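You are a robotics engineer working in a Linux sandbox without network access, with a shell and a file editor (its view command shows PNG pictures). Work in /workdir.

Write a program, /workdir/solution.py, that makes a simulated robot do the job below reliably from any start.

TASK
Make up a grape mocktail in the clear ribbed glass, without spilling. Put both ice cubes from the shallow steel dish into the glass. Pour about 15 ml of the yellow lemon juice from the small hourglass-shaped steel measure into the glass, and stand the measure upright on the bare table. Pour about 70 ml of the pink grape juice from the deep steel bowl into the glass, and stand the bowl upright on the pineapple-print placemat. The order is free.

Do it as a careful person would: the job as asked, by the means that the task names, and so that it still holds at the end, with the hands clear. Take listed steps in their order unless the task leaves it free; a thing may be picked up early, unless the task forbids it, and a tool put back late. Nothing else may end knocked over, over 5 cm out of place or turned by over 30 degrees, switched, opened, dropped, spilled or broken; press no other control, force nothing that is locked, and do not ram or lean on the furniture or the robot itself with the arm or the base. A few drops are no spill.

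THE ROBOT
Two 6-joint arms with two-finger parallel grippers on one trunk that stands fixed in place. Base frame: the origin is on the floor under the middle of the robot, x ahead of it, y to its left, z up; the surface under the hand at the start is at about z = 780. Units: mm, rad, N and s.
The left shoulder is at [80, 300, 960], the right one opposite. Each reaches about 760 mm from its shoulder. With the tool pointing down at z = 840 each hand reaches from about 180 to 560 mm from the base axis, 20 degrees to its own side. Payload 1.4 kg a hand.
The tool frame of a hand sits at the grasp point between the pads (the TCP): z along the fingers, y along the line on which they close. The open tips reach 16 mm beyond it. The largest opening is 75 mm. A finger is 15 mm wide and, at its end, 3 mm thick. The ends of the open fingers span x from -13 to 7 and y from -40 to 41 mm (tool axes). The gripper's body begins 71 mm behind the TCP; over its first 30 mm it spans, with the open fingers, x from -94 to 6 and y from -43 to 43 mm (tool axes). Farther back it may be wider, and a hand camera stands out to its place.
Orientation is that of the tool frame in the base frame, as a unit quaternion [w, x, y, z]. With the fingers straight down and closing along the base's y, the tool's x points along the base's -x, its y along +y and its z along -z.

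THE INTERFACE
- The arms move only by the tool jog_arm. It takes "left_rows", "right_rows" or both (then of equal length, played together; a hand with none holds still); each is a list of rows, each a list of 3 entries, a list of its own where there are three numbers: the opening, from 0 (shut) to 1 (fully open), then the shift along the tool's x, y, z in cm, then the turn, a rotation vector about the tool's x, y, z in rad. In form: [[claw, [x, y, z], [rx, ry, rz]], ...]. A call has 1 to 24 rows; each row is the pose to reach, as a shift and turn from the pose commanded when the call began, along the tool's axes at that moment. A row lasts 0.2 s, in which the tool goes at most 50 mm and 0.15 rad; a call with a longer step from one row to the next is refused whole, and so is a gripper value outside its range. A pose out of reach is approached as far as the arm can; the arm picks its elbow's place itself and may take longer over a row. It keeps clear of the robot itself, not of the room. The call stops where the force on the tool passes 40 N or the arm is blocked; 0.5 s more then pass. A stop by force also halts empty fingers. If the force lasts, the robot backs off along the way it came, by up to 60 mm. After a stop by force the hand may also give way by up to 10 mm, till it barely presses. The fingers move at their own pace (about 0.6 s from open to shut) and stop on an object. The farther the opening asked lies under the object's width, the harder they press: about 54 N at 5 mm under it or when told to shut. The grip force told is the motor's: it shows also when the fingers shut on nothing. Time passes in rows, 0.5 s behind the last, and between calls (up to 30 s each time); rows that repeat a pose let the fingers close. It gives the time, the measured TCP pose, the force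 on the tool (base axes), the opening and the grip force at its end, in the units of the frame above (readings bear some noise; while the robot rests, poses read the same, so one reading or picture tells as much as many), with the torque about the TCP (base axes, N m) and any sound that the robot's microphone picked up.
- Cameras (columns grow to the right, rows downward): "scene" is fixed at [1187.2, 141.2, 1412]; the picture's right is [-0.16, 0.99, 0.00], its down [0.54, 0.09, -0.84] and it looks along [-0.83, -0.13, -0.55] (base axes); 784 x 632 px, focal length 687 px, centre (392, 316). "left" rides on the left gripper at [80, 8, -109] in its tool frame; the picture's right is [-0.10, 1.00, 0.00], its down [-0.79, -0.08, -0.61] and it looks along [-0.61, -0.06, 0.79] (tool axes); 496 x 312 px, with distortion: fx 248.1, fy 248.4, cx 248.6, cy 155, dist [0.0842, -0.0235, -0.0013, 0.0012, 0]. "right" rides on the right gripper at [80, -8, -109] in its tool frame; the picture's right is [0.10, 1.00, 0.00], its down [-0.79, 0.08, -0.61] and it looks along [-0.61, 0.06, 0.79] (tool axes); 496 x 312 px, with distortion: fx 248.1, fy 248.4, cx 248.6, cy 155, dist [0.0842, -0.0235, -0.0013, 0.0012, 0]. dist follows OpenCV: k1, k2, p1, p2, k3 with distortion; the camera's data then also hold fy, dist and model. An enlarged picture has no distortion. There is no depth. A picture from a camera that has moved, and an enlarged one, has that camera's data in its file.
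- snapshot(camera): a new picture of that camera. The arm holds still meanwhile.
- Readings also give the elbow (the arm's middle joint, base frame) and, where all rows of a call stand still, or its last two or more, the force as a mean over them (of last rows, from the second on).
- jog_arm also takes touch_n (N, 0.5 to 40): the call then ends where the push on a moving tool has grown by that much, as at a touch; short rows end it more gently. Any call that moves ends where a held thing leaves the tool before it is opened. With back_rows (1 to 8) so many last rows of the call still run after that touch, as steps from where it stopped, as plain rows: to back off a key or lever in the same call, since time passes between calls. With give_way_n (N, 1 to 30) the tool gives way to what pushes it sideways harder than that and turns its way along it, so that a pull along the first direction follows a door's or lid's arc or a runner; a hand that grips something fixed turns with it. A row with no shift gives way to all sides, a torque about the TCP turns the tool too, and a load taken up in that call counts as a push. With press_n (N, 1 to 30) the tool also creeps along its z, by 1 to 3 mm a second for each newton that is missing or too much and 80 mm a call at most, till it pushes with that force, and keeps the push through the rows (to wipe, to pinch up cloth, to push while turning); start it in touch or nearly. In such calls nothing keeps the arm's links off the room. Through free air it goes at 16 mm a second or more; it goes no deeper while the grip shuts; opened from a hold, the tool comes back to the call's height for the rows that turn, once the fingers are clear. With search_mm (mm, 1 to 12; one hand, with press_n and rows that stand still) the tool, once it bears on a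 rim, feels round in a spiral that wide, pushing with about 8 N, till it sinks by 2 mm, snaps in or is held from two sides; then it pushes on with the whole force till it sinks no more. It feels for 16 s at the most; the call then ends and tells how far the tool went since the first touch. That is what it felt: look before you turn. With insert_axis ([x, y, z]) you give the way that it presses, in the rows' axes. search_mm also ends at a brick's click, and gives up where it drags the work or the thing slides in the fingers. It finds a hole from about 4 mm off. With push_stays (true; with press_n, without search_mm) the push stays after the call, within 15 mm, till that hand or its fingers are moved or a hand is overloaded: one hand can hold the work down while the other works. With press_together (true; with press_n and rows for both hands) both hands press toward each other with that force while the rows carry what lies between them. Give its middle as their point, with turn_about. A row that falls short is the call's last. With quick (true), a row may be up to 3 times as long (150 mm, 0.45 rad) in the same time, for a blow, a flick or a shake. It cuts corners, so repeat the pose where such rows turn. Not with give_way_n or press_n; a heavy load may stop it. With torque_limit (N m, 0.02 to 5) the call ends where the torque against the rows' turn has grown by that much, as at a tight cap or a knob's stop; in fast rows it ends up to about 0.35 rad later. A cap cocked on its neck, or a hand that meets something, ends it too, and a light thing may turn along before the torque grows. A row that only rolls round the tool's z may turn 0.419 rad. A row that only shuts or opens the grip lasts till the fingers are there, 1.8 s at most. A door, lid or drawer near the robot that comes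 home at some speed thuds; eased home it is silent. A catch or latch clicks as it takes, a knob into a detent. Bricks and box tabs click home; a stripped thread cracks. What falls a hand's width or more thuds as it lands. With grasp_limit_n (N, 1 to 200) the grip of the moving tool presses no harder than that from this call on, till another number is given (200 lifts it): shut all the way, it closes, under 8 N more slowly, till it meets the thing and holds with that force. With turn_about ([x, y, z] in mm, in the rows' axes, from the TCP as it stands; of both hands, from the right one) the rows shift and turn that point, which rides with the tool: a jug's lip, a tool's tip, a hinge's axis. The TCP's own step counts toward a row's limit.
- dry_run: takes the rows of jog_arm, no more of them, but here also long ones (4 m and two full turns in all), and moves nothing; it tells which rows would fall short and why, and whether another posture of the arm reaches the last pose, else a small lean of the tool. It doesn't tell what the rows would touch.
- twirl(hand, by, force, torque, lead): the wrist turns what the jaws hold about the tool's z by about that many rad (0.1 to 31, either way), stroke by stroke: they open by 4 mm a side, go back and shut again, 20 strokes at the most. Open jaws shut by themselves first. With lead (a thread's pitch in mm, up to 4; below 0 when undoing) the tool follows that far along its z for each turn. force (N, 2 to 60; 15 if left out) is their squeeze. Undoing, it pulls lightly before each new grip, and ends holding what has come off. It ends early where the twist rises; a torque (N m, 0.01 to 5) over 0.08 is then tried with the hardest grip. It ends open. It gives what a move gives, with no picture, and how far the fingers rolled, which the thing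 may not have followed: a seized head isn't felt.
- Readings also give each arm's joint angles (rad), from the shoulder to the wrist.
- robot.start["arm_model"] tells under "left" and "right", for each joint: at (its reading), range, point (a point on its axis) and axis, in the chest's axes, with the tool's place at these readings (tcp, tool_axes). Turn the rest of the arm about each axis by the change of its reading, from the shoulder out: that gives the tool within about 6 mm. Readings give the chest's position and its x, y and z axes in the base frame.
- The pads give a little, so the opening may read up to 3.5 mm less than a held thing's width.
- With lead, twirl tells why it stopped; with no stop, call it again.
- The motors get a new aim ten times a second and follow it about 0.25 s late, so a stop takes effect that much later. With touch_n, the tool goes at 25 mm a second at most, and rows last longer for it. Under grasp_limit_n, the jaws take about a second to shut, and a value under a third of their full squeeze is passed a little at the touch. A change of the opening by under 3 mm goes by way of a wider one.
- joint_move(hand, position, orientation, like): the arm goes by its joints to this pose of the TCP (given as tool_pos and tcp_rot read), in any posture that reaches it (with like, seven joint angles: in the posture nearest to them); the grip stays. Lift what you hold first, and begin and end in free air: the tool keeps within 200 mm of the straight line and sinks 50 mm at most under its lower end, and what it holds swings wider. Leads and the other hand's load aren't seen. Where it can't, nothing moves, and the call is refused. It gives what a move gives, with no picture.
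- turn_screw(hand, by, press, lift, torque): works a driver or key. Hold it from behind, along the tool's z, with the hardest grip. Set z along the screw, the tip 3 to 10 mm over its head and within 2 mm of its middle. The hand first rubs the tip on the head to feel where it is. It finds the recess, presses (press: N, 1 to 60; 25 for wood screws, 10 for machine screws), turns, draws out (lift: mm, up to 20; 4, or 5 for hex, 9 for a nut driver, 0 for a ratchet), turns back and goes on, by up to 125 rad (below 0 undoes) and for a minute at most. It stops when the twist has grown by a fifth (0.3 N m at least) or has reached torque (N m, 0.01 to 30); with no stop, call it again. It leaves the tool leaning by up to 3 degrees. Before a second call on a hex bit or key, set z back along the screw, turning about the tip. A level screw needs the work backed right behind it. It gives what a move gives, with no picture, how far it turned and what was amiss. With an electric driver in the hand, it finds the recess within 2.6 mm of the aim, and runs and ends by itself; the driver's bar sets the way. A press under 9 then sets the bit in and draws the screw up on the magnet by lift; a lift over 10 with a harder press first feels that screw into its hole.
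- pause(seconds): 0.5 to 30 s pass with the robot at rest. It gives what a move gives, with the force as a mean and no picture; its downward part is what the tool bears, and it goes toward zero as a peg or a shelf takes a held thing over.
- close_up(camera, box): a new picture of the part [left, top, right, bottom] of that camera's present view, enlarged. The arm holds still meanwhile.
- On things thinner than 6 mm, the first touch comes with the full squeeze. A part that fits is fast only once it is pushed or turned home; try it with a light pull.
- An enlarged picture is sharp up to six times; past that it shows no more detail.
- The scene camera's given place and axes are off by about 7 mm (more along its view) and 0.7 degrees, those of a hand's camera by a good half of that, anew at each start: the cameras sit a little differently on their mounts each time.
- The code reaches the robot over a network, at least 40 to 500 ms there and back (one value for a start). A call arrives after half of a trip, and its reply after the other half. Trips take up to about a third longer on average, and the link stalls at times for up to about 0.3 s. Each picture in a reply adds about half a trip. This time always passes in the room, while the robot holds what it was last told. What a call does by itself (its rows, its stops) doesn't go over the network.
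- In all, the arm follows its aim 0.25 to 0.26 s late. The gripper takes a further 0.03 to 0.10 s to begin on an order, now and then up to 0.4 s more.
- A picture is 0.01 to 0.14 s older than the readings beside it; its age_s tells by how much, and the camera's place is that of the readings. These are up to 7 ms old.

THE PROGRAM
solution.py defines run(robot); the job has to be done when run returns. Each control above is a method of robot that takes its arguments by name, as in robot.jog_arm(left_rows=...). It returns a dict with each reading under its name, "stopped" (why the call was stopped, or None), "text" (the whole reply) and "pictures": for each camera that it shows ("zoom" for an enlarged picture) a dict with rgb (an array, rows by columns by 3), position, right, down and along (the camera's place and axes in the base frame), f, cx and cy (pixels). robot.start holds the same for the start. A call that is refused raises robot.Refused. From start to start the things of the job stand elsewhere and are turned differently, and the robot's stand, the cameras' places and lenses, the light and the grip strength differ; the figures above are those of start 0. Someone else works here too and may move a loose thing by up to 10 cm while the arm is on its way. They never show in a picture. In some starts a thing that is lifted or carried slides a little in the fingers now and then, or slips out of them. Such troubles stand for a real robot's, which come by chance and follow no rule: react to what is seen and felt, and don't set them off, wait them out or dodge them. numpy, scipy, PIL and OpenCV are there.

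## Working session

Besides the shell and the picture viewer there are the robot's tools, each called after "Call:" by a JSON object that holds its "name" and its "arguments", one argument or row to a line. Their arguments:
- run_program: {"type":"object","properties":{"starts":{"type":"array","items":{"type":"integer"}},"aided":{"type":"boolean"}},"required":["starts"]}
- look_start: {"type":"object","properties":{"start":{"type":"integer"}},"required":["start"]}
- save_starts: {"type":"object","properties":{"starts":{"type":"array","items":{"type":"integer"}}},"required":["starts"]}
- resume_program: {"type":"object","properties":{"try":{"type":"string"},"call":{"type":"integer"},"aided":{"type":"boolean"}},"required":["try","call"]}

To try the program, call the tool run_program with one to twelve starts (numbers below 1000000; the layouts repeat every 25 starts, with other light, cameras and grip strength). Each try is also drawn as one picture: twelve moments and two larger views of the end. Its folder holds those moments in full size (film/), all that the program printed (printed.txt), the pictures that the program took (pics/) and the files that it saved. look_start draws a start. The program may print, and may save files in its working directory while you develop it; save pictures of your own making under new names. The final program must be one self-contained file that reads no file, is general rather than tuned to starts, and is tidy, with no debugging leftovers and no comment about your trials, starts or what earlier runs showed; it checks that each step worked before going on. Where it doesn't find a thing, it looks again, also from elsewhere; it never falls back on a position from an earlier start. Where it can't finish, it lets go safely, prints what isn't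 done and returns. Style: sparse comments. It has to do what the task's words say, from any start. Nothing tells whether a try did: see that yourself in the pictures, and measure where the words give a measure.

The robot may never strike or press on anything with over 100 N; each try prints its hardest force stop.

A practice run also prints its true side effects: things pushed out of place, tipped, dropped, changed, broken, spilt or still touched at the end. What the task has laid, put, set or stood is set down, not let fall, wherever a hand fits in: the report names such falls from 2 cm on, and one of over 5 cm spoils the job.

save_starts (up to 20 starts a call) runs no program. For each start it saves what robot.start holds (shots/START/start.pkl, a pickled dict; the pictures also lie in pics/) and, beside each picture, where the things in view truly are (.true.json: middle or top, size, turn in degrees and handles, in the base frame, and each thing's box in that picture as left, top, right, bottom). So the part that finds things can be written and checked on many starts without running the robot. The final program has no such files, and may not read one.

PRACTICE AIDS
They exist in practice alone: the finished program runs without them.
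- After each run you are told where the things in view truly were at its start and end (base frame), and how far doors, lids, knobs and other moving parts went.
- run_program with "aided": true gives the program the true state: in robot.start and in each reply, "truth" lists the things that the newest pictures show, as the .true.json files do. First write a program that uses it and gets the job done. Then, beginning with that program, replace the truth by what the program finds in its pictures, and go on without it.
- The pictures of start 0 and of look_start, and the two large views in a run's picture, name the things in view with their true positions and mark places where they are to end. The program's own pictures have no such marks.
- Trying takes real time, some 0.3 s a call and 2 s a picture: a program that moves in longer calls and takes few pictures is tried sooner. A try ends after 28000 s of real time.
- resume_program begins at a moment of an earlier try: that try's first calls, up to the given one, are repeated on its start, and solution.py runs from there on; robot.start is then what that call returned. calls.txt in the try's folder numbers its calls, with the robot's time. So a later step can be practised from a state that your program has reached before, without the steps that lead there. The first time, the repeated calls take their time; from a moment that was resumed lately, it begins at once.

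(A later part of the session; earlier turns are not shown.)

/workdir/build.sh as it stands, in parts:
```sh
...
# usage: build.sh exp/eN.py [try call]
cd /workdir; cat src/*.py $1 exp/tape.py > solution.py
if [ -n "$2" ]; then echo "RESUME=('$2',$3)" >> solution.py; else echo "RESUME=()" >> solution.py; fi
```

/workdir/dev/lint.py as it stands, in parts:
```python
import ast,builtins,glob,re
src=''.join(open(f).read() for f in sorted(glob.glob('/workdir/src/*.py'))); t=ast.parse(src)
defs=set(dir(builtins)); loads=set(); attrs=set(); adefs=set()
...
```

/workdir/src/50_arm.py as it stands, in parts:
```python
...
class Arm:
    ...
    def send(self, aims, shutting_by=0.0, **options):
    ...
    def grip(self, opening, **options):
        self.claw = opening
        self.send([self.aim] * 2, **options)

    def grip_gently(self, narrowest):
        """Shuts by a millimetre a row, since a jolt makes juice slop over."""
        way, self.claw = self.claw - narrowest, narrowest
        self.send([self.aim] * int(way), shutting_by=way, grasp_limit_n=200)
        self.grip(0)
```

```bash
cd /workdir; cat src/00_base.py src/05_things.py src/50_arm.py
```

```text
"""Grape mocktail: two ice cubes, then lemon juice, then grape juice go into the ribbed glass.

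Lengths are in mm, angles in rad, volumes in ml. A pose is a 4x4 matrix in the table's frame,
which is the base frame as corrected by sighting the placemat with all three cameras.
"""
from contextlib import suppress
from functools import partial

import cv2
import numpy as np
from scipy.ndimage import maximum_filter
from scipy.optimize import least_squares
from scipy.spatial.transform import Rotation

DEG = np.pi / 180
X, Y, UP = np.eye(3)
TABLE = 780.0
MAT_TOP = TABLE + 1
AHEAD = np.array([600.0, 0.0, MAT_TOP])
MAT_HALF = np.array([180.0, 260.0])
CUBE, CUBE_HEIGHT, DISH_FLOOR = 24.0, 21.0, TABLE + 2


class Trouble(Exception):
    """A step cannot go on as planned."""


class Moved(Trouble):
    """Something is no longer where it was seen."""


# Geometry

def norm(v):
    return np.linalg.norm(v, axis=-1)


def unit(v):
    return v / norm(v)[..., None]


def heading(angle):
    return np.stack([np.cos(angle), np.sin(angle), np.zeros_like(angle)], -1)


def bearing(v):
    return np.arctan2(v[..., 1], v[..., 0])


def wrap(angle, period=2 * np.pi):
    return (angle + period / 2) % period - period / 2


def around(n):
    return np.arange(n) * 2 * np.pi / n


def combinations(*axes):
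    return [a.ravel() for a in np.meshgrid(*axes, indexing='ij')]


def joined(*groups):
    return [np.concatenate(arrays) for arrays in zip(*groups)]


def shift(v):
    v = np.asarray(v, float)
    T = np.tile(np.eye(4), v.shape[:-1] + (1, 1))
    T[..., :3, 3] = v
    return T


def turn(axis, angle=1.0):
    v = np.asarray(axis, float) * np.asarray(angle, float)[..., None]
    T = np.tile(np.eye(4), v.shape[:-1] + (1, 1))
    T[..., :3, :3] = Rotation.from_rotvec(v.reshape(-1, 3)).as_matrix().reshape(v.shape + (3,))
    return T


def turn_of(T):
    return Rotation.from_matrix(T[..., :3, :3].reshape(-1, 3, 3)).as_rotvec().reshape(T.shape[:-2] + (3,))


def origin(T):
    return T[..., :3, 3]


def inverse(T):
    return np.linalg.inv(T)


def place(T, points):
    return np.asarray(points, float) @ np.swapaxes(T[..., :3, :3], -1, -2) + (
        T[..., None, :3, 3] if np.ndim(points) > 1 else origin(T))


def level_turn(T):
    """The turn about the vertical that leaves only the lean of a pose."""
    return np.arctan2(T[1, 0] - T[0, 1], T[0, 0] + T[1, 1])


def lean(T):
    return np.arccos(np.clip(T[..., 2, 2], -1, 1))


def between(a, b, n):
    return a + np.linspace(0, 1, n).reshape((n,) + (1,) * np.ndim(a)) * (b - a)


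# The vessels

class Vessel:
    """A round vessel. Its frame sits in the middle of its rim; outline lists (depth under the rim, radius)."""

    wall, stands_on, flanks = np.inf, TABLE, 0.0

    def __init__(self):
        self.depths, self.radii = np.array(self.outline, float).T
        self.radius, self.height = self.radii[0], self.depths[-1]
        self.top = self.stands_on + self.height
        self.at = None

    def girth(self, depth):
        return np.interp(depth, self.depths, self.radii)

    def ring(self, n=72):
        return heading(around(n)) * (self.radius - self.bead) - self.bead * UP

    def rim(self, eye):
        """The rim's edges as seen by an eye in the vessel's frame: points, their directions and their weights."""
        ring = self.ring()
        along = np.cross(UP, unit(ring))
        bead = self.bead * unit(np.cross(along, eye - ring)) * np.sign(eye[2])
        shown = (((eye - ring) * ring).sum(1) > 0) | (unit(eye)[2] > .1)
        return joined((ring + bead, along, .7 * shown), (ring - bead, along, .3 * shown))

    def contour(self, eye):
        """Like rim, with the flanks and the foot as well."""
        depth, side = combinations(np.linspace(.12, .96, 30) * self.height, [-1, 1])
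        girth, slope = self.girth(depth), self.girth(depth + .5) - self.girth(depth - .5)
        cosine = (girth - slope * (eye[2] + depth)) / norm(eye[:2])
        out, foot = heading(bearing(eye) + side * np.arccos(cosine.clip(-1, 1))), heading(around(40))
        points, ways, shown = joined(
            (out * girth[:, None] - np.outer(depth, UP), out * slope[:, None] - UP, abs(cosine) < .8),
            (foot * self.radii[-1] - self.height * UP, np.cross(UP, foot), foot @ eye > 0))
        for gone in np.arange(3, 120, 3):
            p = points + gone * unit(eye - points)
            shown &= norm(p[:, :2]) >= np.interp(-p[:, 2], self.depths, self.radii + gone / 16 - 1, 0, 0)
        return joined(self.rim(eye), (points, ways, self.flanks * shown))

    def shore(self, depth, eye):
        """Like rim, for the edge of a juice that stands at a depth under the rim."""
        out = heading(around(90))
        points = out * (self.girth(depth) - .8) - depth * UP
        in_mouth = points + (eye - points) * depth / (eye[2] + depth)
        return points, np.cross(UP, out), norm(in_mouth) < .9 * self.radius

    def skin(self):
        depth, angle = combinations(np.linspace(0, self.height, 6), around(20))
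        side = heading(angle) * self.girth(depth)[:, None] - depth[:, None] * UP
        floor = side[-20::2] * [.45, .45, 1]
        return np.vstack([side, floor])

    def distance(self, points):
        d = points - self.at
        aside = norm(d[..., :2]) - self.girth(-d[..., 2])
        aside = np.maximum(aside, -aside - self.wall)
        return np.where((aside > 0) & (d[..., 2] > 0), np.hypot(aside, d[..., 2]), np.maximum(aside, d[..., 2]))


def slanted(slant):
    """Fingers down; a positive slant lowers the camera's side."""
    return turn(Y, np.pi - np.asarray(slant))


class Glass(Vessel):
    name, outline, bead, wall = 'glass', [(0, 34), (115, 29)], .9, 2.5

    def lower_half(self):
        return np.vstack([level_grid(self.at - depth * UP, 18, 6).reshape(-1, 3) for depth in range(55, 100, 5)])


class Dish(Vessel):
    name, outline, bead, wall = 'ice dish', [(0, 78), (36, 71)], 1.3, 5.5


class Measure(Vessel):
    """Keeps 10 of its 25 ml at its last tilt. It has to be tipped briskly, or the juice creeps down its side."""

    name, outline, bead, flanks = 'measure', [(0, 21.5), (53, 8.6), (88, 19)], .4, 1.0
    opening, widths, hover = 64, (13, 31), 85
    mass, juice, keeps, levels = .045, 25, 10, [(6, 19), (22, 33)]
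    ready, last, slack, pace = 18 * DEG, 56.5 * DEG, 4.5 * DEG, (300, 1.3, 0)
    spins, insets = around(24), (np.array([0, 18, 40]) * DEG, [-8, 19, 32])

    def grips(self):
        """At the waist: the tool in the vessel's frame, the way out of that grip, and how awkward it is."""
        for slant in (-40, -33, -46):
            grip = shift(-(self.depths[1] - 1) * UP) @ slanted(slant * DEG) @ shift([1, 0, -3])
            yield grip, UP, abs(slant + 40) / 40

    def room_to_spare(self, on_mat):
        """How far a place lies inside the bare strip of table between the robot and the placemat."""
        return ([95, 400] - abs(on_mat[..., :2] + [MAT_HALF[0] + 115, 0])).min(-1)


class Bowl(Vessel):
    """Keeps 20 of its 90 ml at its last tilt."""

    name, outline, bead = 'bowl', [(0, 70), (3, 70), (10, 60.5), (20, 55.3), (35, 50.4), (62, 44.5)], 1.3
    stands_on = MAT_TOP
    opening, widths, hover = 30, (1.5, 13), 60
    mass, juice, keeps, levels = .16, 90, 20, [(46.5, 50.5), (53.5, 61)]
    ready, last, slack, pace = 30 * DEG, 56 * DEG, 2 * DEG, (100, .21, 1)
    spins, insets = np.arange(75, 286, 15) * DEG, (np.array([0, 30]) * DEG, [8, 25])

    def grips(self):
        """On the wall, where the outer finger bridges from the rim's bead to the side."""
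        for slant, depth in ((25, 22), (35, 22), (45, 22), (50, 19), (57, 17), (63, 15), (68, 14)):
            bridge = depth + min(7 / np.sin(slant * DEG), 13 / np.cos(slant * DEG))
            wall = shift([self.radius - 3, 0, -self.bead]) @ turn(Y, 19 * DEG + np.arctan(7.4 / bridge))
            for quarter in (-np.pi / 2, np.pi / 2):
                grip = wall @ shift(-depth * UP) @ turn(UP, quarter) @ slanted(slant * DEG)
                yield grip, wall[:3, 2], slant / 400 + (22 - depth) / 30

    def room_to_spare(self, on_mat):
        return (MAT_HALF - 50 - abs(on_mat[..., :2])).min(-1)


# Moving

FRICTION = np.array([.0045, .012, .008, .007, .007, .0055])
FREE, CARRY, CREEP = (190, .6, 1), (110, .4, 3), (55, .25, 2)


class Arm:
    """Plays joint paths as rows, leading each joint by its friction and by its droop under a load."""

    def __init__(self, robot, rig, side):
        self.robot, self.rig, self.side = robot, rig, side
        self.take(robot.start)
        self.aim, self.goal, self.claw = self.q, self.q, self.opening
        self.drift, self.trim = np.zeros((2, 6))
        self.snags = []
        self.carry()

    def carry(self, cargo=(), mass=0.0):
        self.cargo, self.mass = np.reshape(cargo, (-1, 3)), mass

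    def take(self, reply):
        j, s = reply[self.side + '_joint angles'], SIDES[self.side]
        self.q = np.array([-s * j[0], j[1], j[3], j[4], -s * (j[5] - np.pi / 2), -s * j[6]])
        self.opening = reply[self.side + '_opening']

    def actual(self):
        """The joints' readings, with what the load and friction add to their flex."""
        own, droop = own_torque(self.side, self.q), self.droop(self.q)
        return self.q + flex(own + STIFFNESS * droop, STIFFNESS * (self.q - self.aim - droop)) - flex(own)

    def tool(self):
        return self.rig.tool(self.side, self.actual())

    def droop(self, q):
        T, points, axes = chain(self.side, q)
        middle = self.cargo.sum(0) / max(len(self.cargo), 1)
        return weight_torque(points, axes, place(T, middle), self.mass) / STIFFNESS

    def send(self, aims, shutting_by=0.0, **options):
        aims = np.vstack([self.aim, np.clip(aims, LOW - [0, 0, .1, 0, .02, 0], HIGH)])
        T = chain(self.side, aims)[0]
        steps = inverse(T[:-1]) @ T[1:]
        longest = 3 if options.get('quick') else 1
        splits = (np.maximum(norm(origin(steps)) / 47, norm(turn_of(steps)) / .14) / longest).astype(int) + 2
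        aims = np.vstack([between(a, b, n)[1:] for a, b, n in zip(aims, aims[1:], splits)])
        claws = np.clip((self.claw + np.linspace(shutting_by, 0, len(aims))) / 75, 0, 1).tolist()
        for first in range(0, len(aims), 24):
            part = aims[first:first + 24]
            moves = inverse(chain(self.side, self.aim)[0]) @ chain(self.side, part)[0]
            rows = [[claw, (origin(m) / 10).tolist(), turn_of(m).tolist()] for claw, m in zip(claws[first:], moves)]
            reply = self.robot.jog_arm(**{self.side + '_rows': rows}, **options)
            self.take(reply)
            self.aim = part[-1]
            if reply['stopped']:
                self.regain(reply[self.side + '_joint angles'])
                raise Trouble(f'the {self.side} arm was {reply["stopped"]}')

    def regain(self, like):
        """A stop leaves the commanded pose unknown; this commands the pose that the arm is in."""
        self.aim, self.goal, self.trim = self.q - self.droop(self.q), self.q, np.zeros(6)
        T = chain(self.side, self.aim)[0]
        with suppress(self.robot.Refused):
            self.take(self.robot.joint_move(hand=self.side, position=origin(T).tolist(), like=list(like),
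                                            orientation=np.roll(Rotation.from_matrix(T[:3, :3]).as_quat(), 1).tolist()))

    def lead(self, goals):
        aims = []
        for goal, droop in zip(goals, self.droop(goals)):
            self.drift = np.clip(self.drift + (goal - self.goal) / .002, -1, 1)
            self.trim = self.trim * np.exp(-abs(goal - self.goal).max() / .5)
            self.goal = goal
            aims.append(goal + FRICTION * self.drift - droop + self.trim)
        return np.array(aims)

    def follow(self, path, pace=FREE):
        path = np.vstack([self.goal, path])
        if leeway(path[1:]).min() < -.02:
            raise Trouble(f'a pose is out of reach of the {self.side} arm')
        T = chain(self.side, path)[0]
        steps = inverse(T[:-1]) @ T[1:]
        spans = np.max([norm(origin(steps)) / pace[0], norm(turn_of(steps)) / pace[1],
                        abs(np.diff(path, axis=0)).max(1) / max(1.5 * pace[1], .3)], 0)
        clock = np.r_[0, np.cumsum(spans + 1e-6)] / .2
        ramp = pace[2]
        calls = int(clock[-1] / (23 - ramp)) + 1
        count = max(int(clock[-1] / calls) + 1 + ramp, 2)
        rate = np.minimum(np.minimum(np.arange(count), np.arange(count)[::-1]), ramp) + 1.0
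        for call in range(calls):
            times = (call + np.cumsum(rate) / rate.sum()) * clock[-1] / calls
            goals = np.column_stack([np.interp(times, clock, joint) for joint in path.T])
            self.send(self.lead(goals), **({'quick': True} if pace[1] > .7 else {}))

    def line(self, T, pace=CREEP):
        start = self.rig.tool(self.side, self.goal)
        moves = between(np.zeros(6), np.r_[origin(inverse(start) @ T), turn_of(inverse(start) @ T)], 16)
        self.follow(self.rig.joints(self.side, start @ small_move(moves[1:])), pace)

    def settle(self, within=1.5):
        for _ in range(4):
            miss = inverse(self.tool()) @ self.rig.tool(self.side, self.goal)
            if norm(origin(miss)) < within and norm(turn_of(miss)) < within / 120:
                break
            error = self.goal - self.actual()
            wrong = abs(error) > [.001, .0015, .0015, .003, .003, .003]
            onward = wrong & (error * self.drift > .7 * abs(error))
            self.trim = np.clip(self.trim + np.where(onward, .9, .4) * error * wrong, -.06, .06)
            self.drift = np.where(wrong, np.sign(error), self.drift)
            self.send(self.lead(np.array([self.goal])))

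    def grip(self, opening, **options):
        self.claw = opening
        self.send([self.aim] * 2, **options)

    def grip_gently(self, narrowest):
        """Shuts by a millimetre a row, since a jolt makes juice slop over."""
        way, self.claw = self.claw - narrowest, narrowest
        self.send([self.aim] * int(way), shutting_by=way, grasp_limit_n=200)
        self.grip(0)
```

```bash
cd /workdir; cat src/80_job.py
```

```text
# The job

class Job:
    """Each step can be taken up again from wherever a trouble left it."""

    def __init__(self, robot):
        self.vessels = self.glass, self.dish, self.measure, self.bowl = Glass(), Dish(), Measure(), Bowl()
        self.body = Body(robot, self.vessels)
        self.rig, self.scout = self.body.rig, Scout(self.body)
        self.arm = self.body.arms['left']
        self.held = self.grip = self.first_grip = self.width = self.home = self.way_out = None
        self.cubes_in, self.lost_at, self.served = 0, [], set()

    def joints(self, T):
        return self.rig.joints(self.arm.side, T)

    def employ(self, arm):
        self.arm = self.body.at_work = arm
        self.make_way()

    def make_way(self):
        self.body.park(self.body.other(self.arm))

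    def check(self, *vessels, **options):
        for vessel in vessels:
            self.scout.check(vessel, **options)
        self.make_way()

    def locate(self, *vessels):
        self.body.at_work = None
        for vessel in vessels:
            self.scout.locate(vessel)

    def come_above(self, poses):
        """Travels to above the first pose that it finds a way to, and looks whether the way down is still clear."""
        arm, body, q = self.arm, self.body, self.joints(np.array(poses))
        body.rise(arm)
        self.check_hold()
        for choice in varied(q, 24):
            down = way_up(body.room(arm), q[choice])[::-1]
            path = body.way(arm, down[0], self.grip)
            if path is not None:
                arm.follow(path, CARRY if len(arm.cargo) else FREE)
                self.check_hold()
                near = [v for v in self.vessels if v in self.scout.in_sight and v.distance(origin(poses[choice])) < 260]
                self.check(*near, unless_hidden=True)
                return choice, down
        raise Trouble(f'the {arm.side} arm finds no clear way')

    def hold(self, vessel, grip):
        self.held, self.grip, self.width, vessel.at = vessel, grip, self.arm.opening, None
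        self.scout.in_sight.discard(vessel)
        self.arm.carry(place(inverse(grip), vessel.skin()), vessel.mass + vessel.juice / 1000)

    def regard(self, to_pour=False):
        """Looks how the vessel sits in the fingers, and gives its pose."""
        self.width = self.arm.opening
        pose = self.scout.in_hand(self.held, self.arm, self.grip)
        self.hold(self.held, inverse(pose) @ self.arm.tool())
        if to_pour and self.hangs_badly():
            raise Moved(f'the {self.held.name} hangs from the fingertips')
        return pose

    def hangs_badly(self):
        return origin(self.grip - self.first_grip)[2] > 9

    def check_hold(self):
        if self.held and self.arm.opening < self.held.widths[0]:
            raise Trouble(f'the {self.held.name} has slipped out')
        if self.held and self.arm.opening < self.width - .9:
            self.regard()
            raise Moved(f'the {self.held.name} has slid in the fingers')

    def release(self, opening):
        self.held = self.grip = None
        self.arm.carry()
        self.arm.grip(opening)

    # Ice

    def add_ice(self):
        while self.dish not in self.served:
            if len(self.arm.cargo) and not self.held and len(self.drop_poses(self.arm)):
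                self.drop_cube()
            self.let_go()
            self.locate(self.glass, self.dish)
            cubes = self.scout.cubes_in_dish(self.dish, 1 if self.cubes_in + len(self.lost_at) >= 2 else 3)
            if cubes or self.cubes_in < 2:
                self.take_cube(cubes or self.scout.stray_cubes(self.lost_at[::-1] + [self.dish.at, self.glass.at]))
            else:
                self.served.add(self.dish)

    def take_cube(self, cubes, opening=38):
        grips, awkward = cube_grips()
        lifts, plans = shift(np.outer([0, 20, 60], UP)), []
        for arm in self.body.calibrated:
            room = self.body.room(arm, opening=opening, floor=TABLE - 10)
            room.other = np.zeros((1, 3)), np.zeros(1)
            for cube in cubes if len(self.drop_poses(arm)) else ():
                worth = merit(room, self.rig.joints(arm.side, lifts @ (cube @ grips)[:, None]), 6, 0) - awkward
                plans.append((worth.max(), arm, cube, grips[worth.argmax()]))
        worth, arm, cube, grip = max(plans, key=lambda plan: plan[0], default=[-1] * 4)
        if worth < -.9:
            raise Trouble('an ice cube is out of reach')
        self.employ(arm)
        arm.claw = opening
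        arm.follow(self.come_above([lifts[2] @ cube @ grip])[1], CARRY)
        arm.line(shift(34 * UP) @ cube @ grip)
        arm.settle(2.5)
        seen = self.scout.cube_at(origin(cube))
        if seen is None:
            raise Moved('an ice cube has been moved')
        self.make_way()
        pose = seen @ turn(UP, np.pi / 2 * np.round((level_turn(cube) - level_turn(seen)) / (np.pi / 2))) @ grip
        try:
            arm.line(shift(30 * UP) @ pose)
            arm.line(pose)
            arm.settle()
            arm.grip(0, grasp_limit_n=20)
            if not 16 < arm.opening < 31:
                self.release(opening)
                raise Trouble('the fingers did not get hold of the ice cube')
            arm.carry(place(inverse(grip), CUBE * .7 * BALL - CUBE_HEIGHT / 2 * UP))
            self.home = pose
        finally:
            arm.line(lifts[2] @ pose)

    def drop_poses(self, arm):
        poses = shift(self.glass.at - 4 * UP) @ turn(UP, around(36)) @ slanted(20 * DEG) @ shift(2 * X)
        q = self.rig.joints(arm.side, shift(np.outer([0, 55], UP)) @ poses[:, None])
        room = self.body.room(arm, opening=32, load=())
        room.other = np.zeros((1, 3)), np.zeros(1)
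        return poses[ranking(merit(room, q, 6, 2), .1 * travel(q[:, 1], arm.goal))]

    def drop_cube(self):
        arm, glass = self.arm, self.glass
        self.employ(arm)
        poses, planned_at = self.drop_poses(arm), glass.at
        choice, _ = self.come_above(shift(55 * UP) @ poses)
        pose = shift(glass.at - planned_at) @ poses[choice]
        unchanged = self.scout.watch(glass.lower_half())
        try:
            arm.line(shift(36 * UP) @ pose)
            arm.settle(2.5)
            arm.line(pose)
            arm.settle(2)
            self.check(glass)
            arm.grip(0)
            if arm.opening < 14:
                raise Trouble('the ice cube has slipped out')
            self.release(arm.opening + 9)
        finally:
            arm.line(shift(55 * UP) @ pose)
        if unchanged():
            self.lost_at.append(glass.at)
            raise Trouble('the ice cube has not arrived in the glass')
        self.cubes_in += 1

    # Juices

    def add_juice(self, vessel):
        if self.held is not vessel or self.hangs_badly():
            self.let_go()
            if vessel in self.served and self.stands_right(vessel):
                return
            self.locate(self.glass, vessel)
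            self.take(vessel)
        if vessel not in self.served:
            self.pour(vessel)
        self.stand(vessel)
        if not self.stands_right(vessel):
            raise Trouble(f'the {vessel.name} does not stand where it should')
        if not self.scout.level_has_sunk(vessel):
            self.served.remove(vessel)
            raise Trouble(f'the juice in the {vessel.name} is not seen at the level that should remain')

    def stands_right(self, vessel):
        self.locate(vessel)
        return vessel.room_to_spare(place(inverse(self.rig.mat()), vessel.at)) > 0

    def pour_plans(self, arm, vessel, grip, room, start):
        """Directions and spins to pour with, the best first, and the merit of that one."""
        direction, spin = combinations(around(24), vessel.spins)
        tilts = np.array([0, .25, .6, 1, 1.06]) * vessel.last
        poses = pour_poses(vessel, self.glass, direction[:, None], spin[:, None], tilts[None])
        q = self.rig.joints(arm.side, poses @ grip)
        worth = merit(room, q, 7)
        if worth.max() > 0:
            gaps = self.body.sight_gaps(arm, q[worth > 0, 2], self.glass.at + self.glass.ring(6), room.load)
            worth[worth > 0] *= np.interp((gaps > 0).mean(0), [0, .6], [.6, 1])
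        order = ranking(worth, .15 * travel(q[:, 0], start))
        return direction[order], spin[order], worth.max()

    def plan_take(self, vessel):
        plans, facings = [], turn(UP, around(72))
        for arm in self.body.calibrated:
            for grip, way, awkward in vessel.grips():
                lifts = shift(np.outer([0, .5, 1], vessel.hover * way))
                q = self.rig.joints(arm.side, shift(vessel.at) @ facings[:, None] @ lifts @ grip)
                worth = merit(self.body.room(arm, vessel, opening=vessel.opening), q)
                if worth.max() < 0:
                    continue
                load = place(inverse(grip), vessel.skin())
                room = self.body.room(arm, vessel, opening=np.mean(vessel.widths), load=load)
                pouring = self.pour_plans(arm, vessel, grip, room, q[worth.argmax(), 0])[2]
                if pouring > 0:
                    plans.append((worth.max() + pouring - awkward, arm, grip, way, facings[worth.argmax()]))
        if not plans:
            raise Trouble(f'neither arm can take the {vessel.name} and pour it')
        return max(plans, key=lambda plan: plan[0])[1:]

    def take(self, vessel):
        self.clear_hands()
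        arm, grip, way, facing = self.plan_take(vessel)
        self.employ(arm)
        arm.claw = vessel.opening
        arm.follow(self.come_above([shift(vessel.at) @ facing @ shift(vessel.hover * way) @ grip])[1], CARRY)
        self.check(vessel)
        pose = shift(vessel.at) @ facing
        try:
            arm.line(pose @ shift(.8 * vessel.hover * way) @ grip)
            arm.settle(3)
            arm.line(pose @ grip)
            arm.settle()
            self.check(vessel)
            arm.grip_gently(vessel.widths[0])
            if not vessel.widths[0] < arm.opening < vessel.widths[1]:
                raise Trouble(f'the fingers did not get hold of the {vessel.name}')
        except Trouble:
            self.release(vessel.opening)
            arm.line(pose @ shift(vessel.hover * way) @ grip)
            raise
        self.home, self.first_grip, self.way_out = pose, grip, inverse(grip) @ shift(vessel.hover * way) @ grip
        self.hold(vessel, grip)
        arm.line(shift(25 * UP) @ pose @ grip)
        try:
            self.check_hold()
        except Moved:
            if self.hangs_badly():
                self.set_down(vessel, pose)
            raise

    def pour(self, vessel):
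        arm, glass = self.arm, self.glass
        self.employ(arm)
        directions, spins, _ = self.pour_plans(arm, vessel, self.grip, self.body.room(arm), arm.goal)
        choice, _ = self.come_above(pour_poses(vessel, glass, directions, spins, np.zeros(1)) @ self.grip)

        def poses(*tilts):
            return pour_poses(vessel, glass, directions[choice], spins[choice], np.linspace(*tilts, 30)) @ self.grip

        def tip(first, last, pace):
            arm.follow(self.joints(poses(first, last)), pace)

        self.regard(to_pour=True)
        self.make_way()
        arm.follow(way_up(self.body.room(arm), self.joints(poses(0, 0)[0]))[::-1], CARRY)
        try:
            tip(0, vessel.ready, (80, .25, 2))
            tilt = lean(self.regard(to_pour=True))
            for _ in range(3):
                self.check(glass)
                first = min(tilt, vessel.last - vessel.pace[1] / 4)
                tip(tilt, first, CREEP)
                arm.settle()
                tip(first, vessel.last, vessel.pace)
                arm.send([arm.aim] * 10)
                vessel.juice = vessel.keeps
                tilt = lean(self.regard())
                if tilt > vessel.last - vessel.slack:
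                    break
        finally:
            self.make_way()
            tilt = lean(arm.tool() @ inverse(self.grip))
            tip(tilt, min(tilt, vessel.ready), (150, .5, 1))
            tip(min(tilt, vessel.ready), 0, CARRY)
        self.served.add(vessel)

    def stand(self, vessel, even_unseen=False):
        arm = self.arm
        self.employ(arm)
        spots = level_grid(origin(self.home), 180, 15).reshape(-1, 3)
        spots = spots[vessel.room_to_spare(place(inverse(self.rig.mat()), spots)) > 30]
        poses = (shift(spots)[:, None] @ turn(UP, around(36))).reshape(-1, 4, 4)
        tools = poses @ self.grip
        q = self.joints(np.stack([tools, shift(25 * UP) @ tools, tools @ self.way_out], 1))
        worth = merit(self.body.room(arm, opening=vessel.opening, floor=TABLE - 40), q, 30)
        poses = poses[ranking(worth, norm(origin(poses - self.home)) / 500 + .1 * travel(q[:, 0], arm.goal))]
        choice, down = self.come_above(shift(25 * UP) @ poses @ self.grip)
        arm.follow(down, CARRY)
        with suppress(*[Trouble] * even_unseen):
            self.regard()
        self.set_down(vessel, poses[choice])

    def set_down(self, vessel, pose):
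        arm = self.arm
        self.make_way()
        arm.line(shift(7 * UP) @ pose @ self.grip)
        arm.settle(2)
        arm.line(shift(-UP) @ pose @ self.grip, (20, .1, 1))
        arm.carry(arm.cargo)
        arm.follow([arm.goal])
        out = pose @ self.grip @ self.way_out
        vessel.at = origin(pose)
        self.release(vessel.opening)
        arm.line(out)
        self.body.rise(arm)

    # All together

    def recover(self):
        arm = self.arm
        if len(arm.cargo):
            arm.grip(0)
            if arm.opening < (self.held.widths[0] if self.held else 14):
                if self.held:
                    print(f'The {self.held.name} has slipped out of the fingers; juice may have been spilt.')
                    self.held.at = np.r_[origin(arm.tool() @ inverse(self.grip))[:2], self.held.top]
                else:
                    self.lost_at.append(origin(arm.tool()))
                self.release(10)
        self.body.rise(arm)

    def attempt(self, step, *arguments):
        """Takes a step until it works, and gives what stood in its way otherwise."""
        patience = 4
        for arm in self.body.arms.values():
            arm.snags.clear()
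        while True:
            try:
                self.recover()
                return step(*arguments)
            except (Trouble, self.body.robot.Refused) as trouble:
                if isinstance(trouble, Moved):
                    patience -= .4
                else:
                    patience -= 1
                    self.arm.snags.append(self.arm.q)
                if patience <= 0:
                    return trouble

    def let_go(self):
        if self.held:
            self.stand(self.held, even_unseen=True)
        elif len(self.arm.cargo):
            self.arm.follow(self.come_above([shift(60 * UP) @ self.home])[1], CARRY)
            self.arm.line(shift(5 * UP) @ self.home)
            self.release(self.arm.opening + 9)

    def clear_hands(self):
        self.let_go()
        for arm in self.body.arms.values():
            self.body.park(arm)


def run(robot):
    job = Job(robot)
    trouble = job.attempt(job.body.calibrate)
    if trouble:
        print(f'Nothing is done: {trouble}.')
        return
    for vessel in job.vessels:
        job.attempt(job.locate, vessel)
    steps = {'putting both ice cubes into the glass': [job.add_ice],
             'pouring the lemon juice and standing the measure on the table': [job.add_juice, job.measure],
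             'pouring the grape juice and standing the bowl on the placemat': [job.add_juice, job.bowl],
             'getting the hands clear': [job.clear_hands]}
    # The second round sees to it that each step still holds.
    troubles = {task: job.attempt(*steps[task]) for task in [*steps, *steps]}
    for task, trouble in troubles.items():
        if trouble:
            print(f'Not done: {task} ({trouble}).')
```

```bash
cd /workdir; python - <<'E'
import re,glob
p='src/50_arm.py'; s=open(p).read()
old=s[s.index('    def grip_gently'):]
new='''    def grip_firmly(self, slowly_by):
        """Shuts by a millimetre a row at first, since a jolt makes the juice in a light vessel slop over."""
        if slowly_by:
            self.claw -= slowly_by
            self.send([self.aim] * slowly_by, shutting_by=slowly_by, grasp_limit_n=200)
        self.grip(0, grasp_limit_n=200)


'''
open(p,'w').write(s.replace(old,new))
p='src/80_job.py'; s=open(p).read()
s=s.replace("arm.grip_gently(vessel.widths[0])","arm.grip_firmly(vessel.slow_way)")
open(p,'w').write(s)
p='src/05_things.py'; s=open(p).read()
s=s.replace("opening, widths, hover = 64, (13, 31), 85","opening, slow_way, widths, hover = 64, 48, (13, 31), 85")
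s=s.replace("opening, widths, hover = 30, (1.5, 13), 60","opening, slow_way, widths, hover = 30, 0, (1.5, 13), 60")
open(p,'w').write(s)
open('solution.py','w').write(''.join(open(f).read() for f in sorted(glob.glob('src/*.py'))).rstrip()+'\n')
E
python dev/lint.py; tail -12 src/50_arm.py; head -5 src/60_body.py; diff dev/solution_040.py solution.py; python -c "import ast;ast.parse(open('solution.py').read())"; wc -l solution.py
```

```text
undefined set()
unused set()
unknown attrs set()
long [] 1889
    def grip(self, opening, **options):
        self.claw = opening
        self.send([self.aim] * 2, **options)

    def grip_firmly(self, slowly_by):
        """Shuts by a millimetre a row at first, since a jolt makes the juice in a light vessel slop over."""
        if slowly_by:
            self.claw -= slowly_by
            self.send([self.aim] * slowly_by, shutting_by=slowly_by, grasp_limit_n=200)
        self.grip(0, grasp_limit_n=200)


# The robot as a whole

BALL = unit(np.array([p for p in zip(*combinations(*[[-1.0, 0.0, 1.0]] * 3)) if any(p)]))
FOLDED = np.array([[-.5, 1.9, 1.2, 0, 0], [-.6, 2.3, .9, 0, 0], [0, 1.7, 1, 0, 0]])

160c160,162
<         return heading(angle) * self.girth(depth)[:, None] - depth[:, None] * UP
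---
>         side = heading(angle) * self.girth(depth)[:, None] - depth[:, None] * UP
>         floor = side[-20::2] * [.45, .45, 1]
>         return np.vstack([side, floor])
189c191
<     opening, widths, hover = 64, (13, 31), 85
---
>     opening, slow_way, widths, hover = 64, 48, (13, 31), 85
210c212
<     opening, widths, hover = 30, (1.5, 13), 60
---
>     opening, slow_way, widths, hover = 30, 0, (1.5, 13), 60
1066c1068
<     def send(self, aims, **options):
---
>     def send(self, aims, shutting_by=0.0, **options):
1072a1075
>         claws = np.clip((self.claw + np.linspace(shutting_by, 0, len(aims))) / 75, 0, 1).tolist()
1076,1077c1079
<             rows = [[float(np.clip(self.claw / 75, 0, 1)), (origin(m) / 10).tolist(), turn_of(m).tolist()]
<                     for m in moves]
---
>             rows = [[claw, (origin(m) / 10).tolist(), turn_of(m).tolist()] for claw, m in zip(claws[first:], moves)]
1140a1143,1149
>     def grip_firmly(self, slowly_by):
>         """Shuts by a millimetre a row at first, since a jolt makes the juice in a light vessel slop over."""
>         if slowly_by:
>             self.claw -= slowly_by
>             self.send([self.aim] * slowly_by, shutting_by=slowly_by, grasp_limit_n=200)
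>         self.grip(0, grasp_limit_n=200)
> 
1733c1742
<             arm.grip(0, grasp_limit_n=200)
---
>             arm.grip_firmly(vessel.slow_way)
1888 solution.py
```

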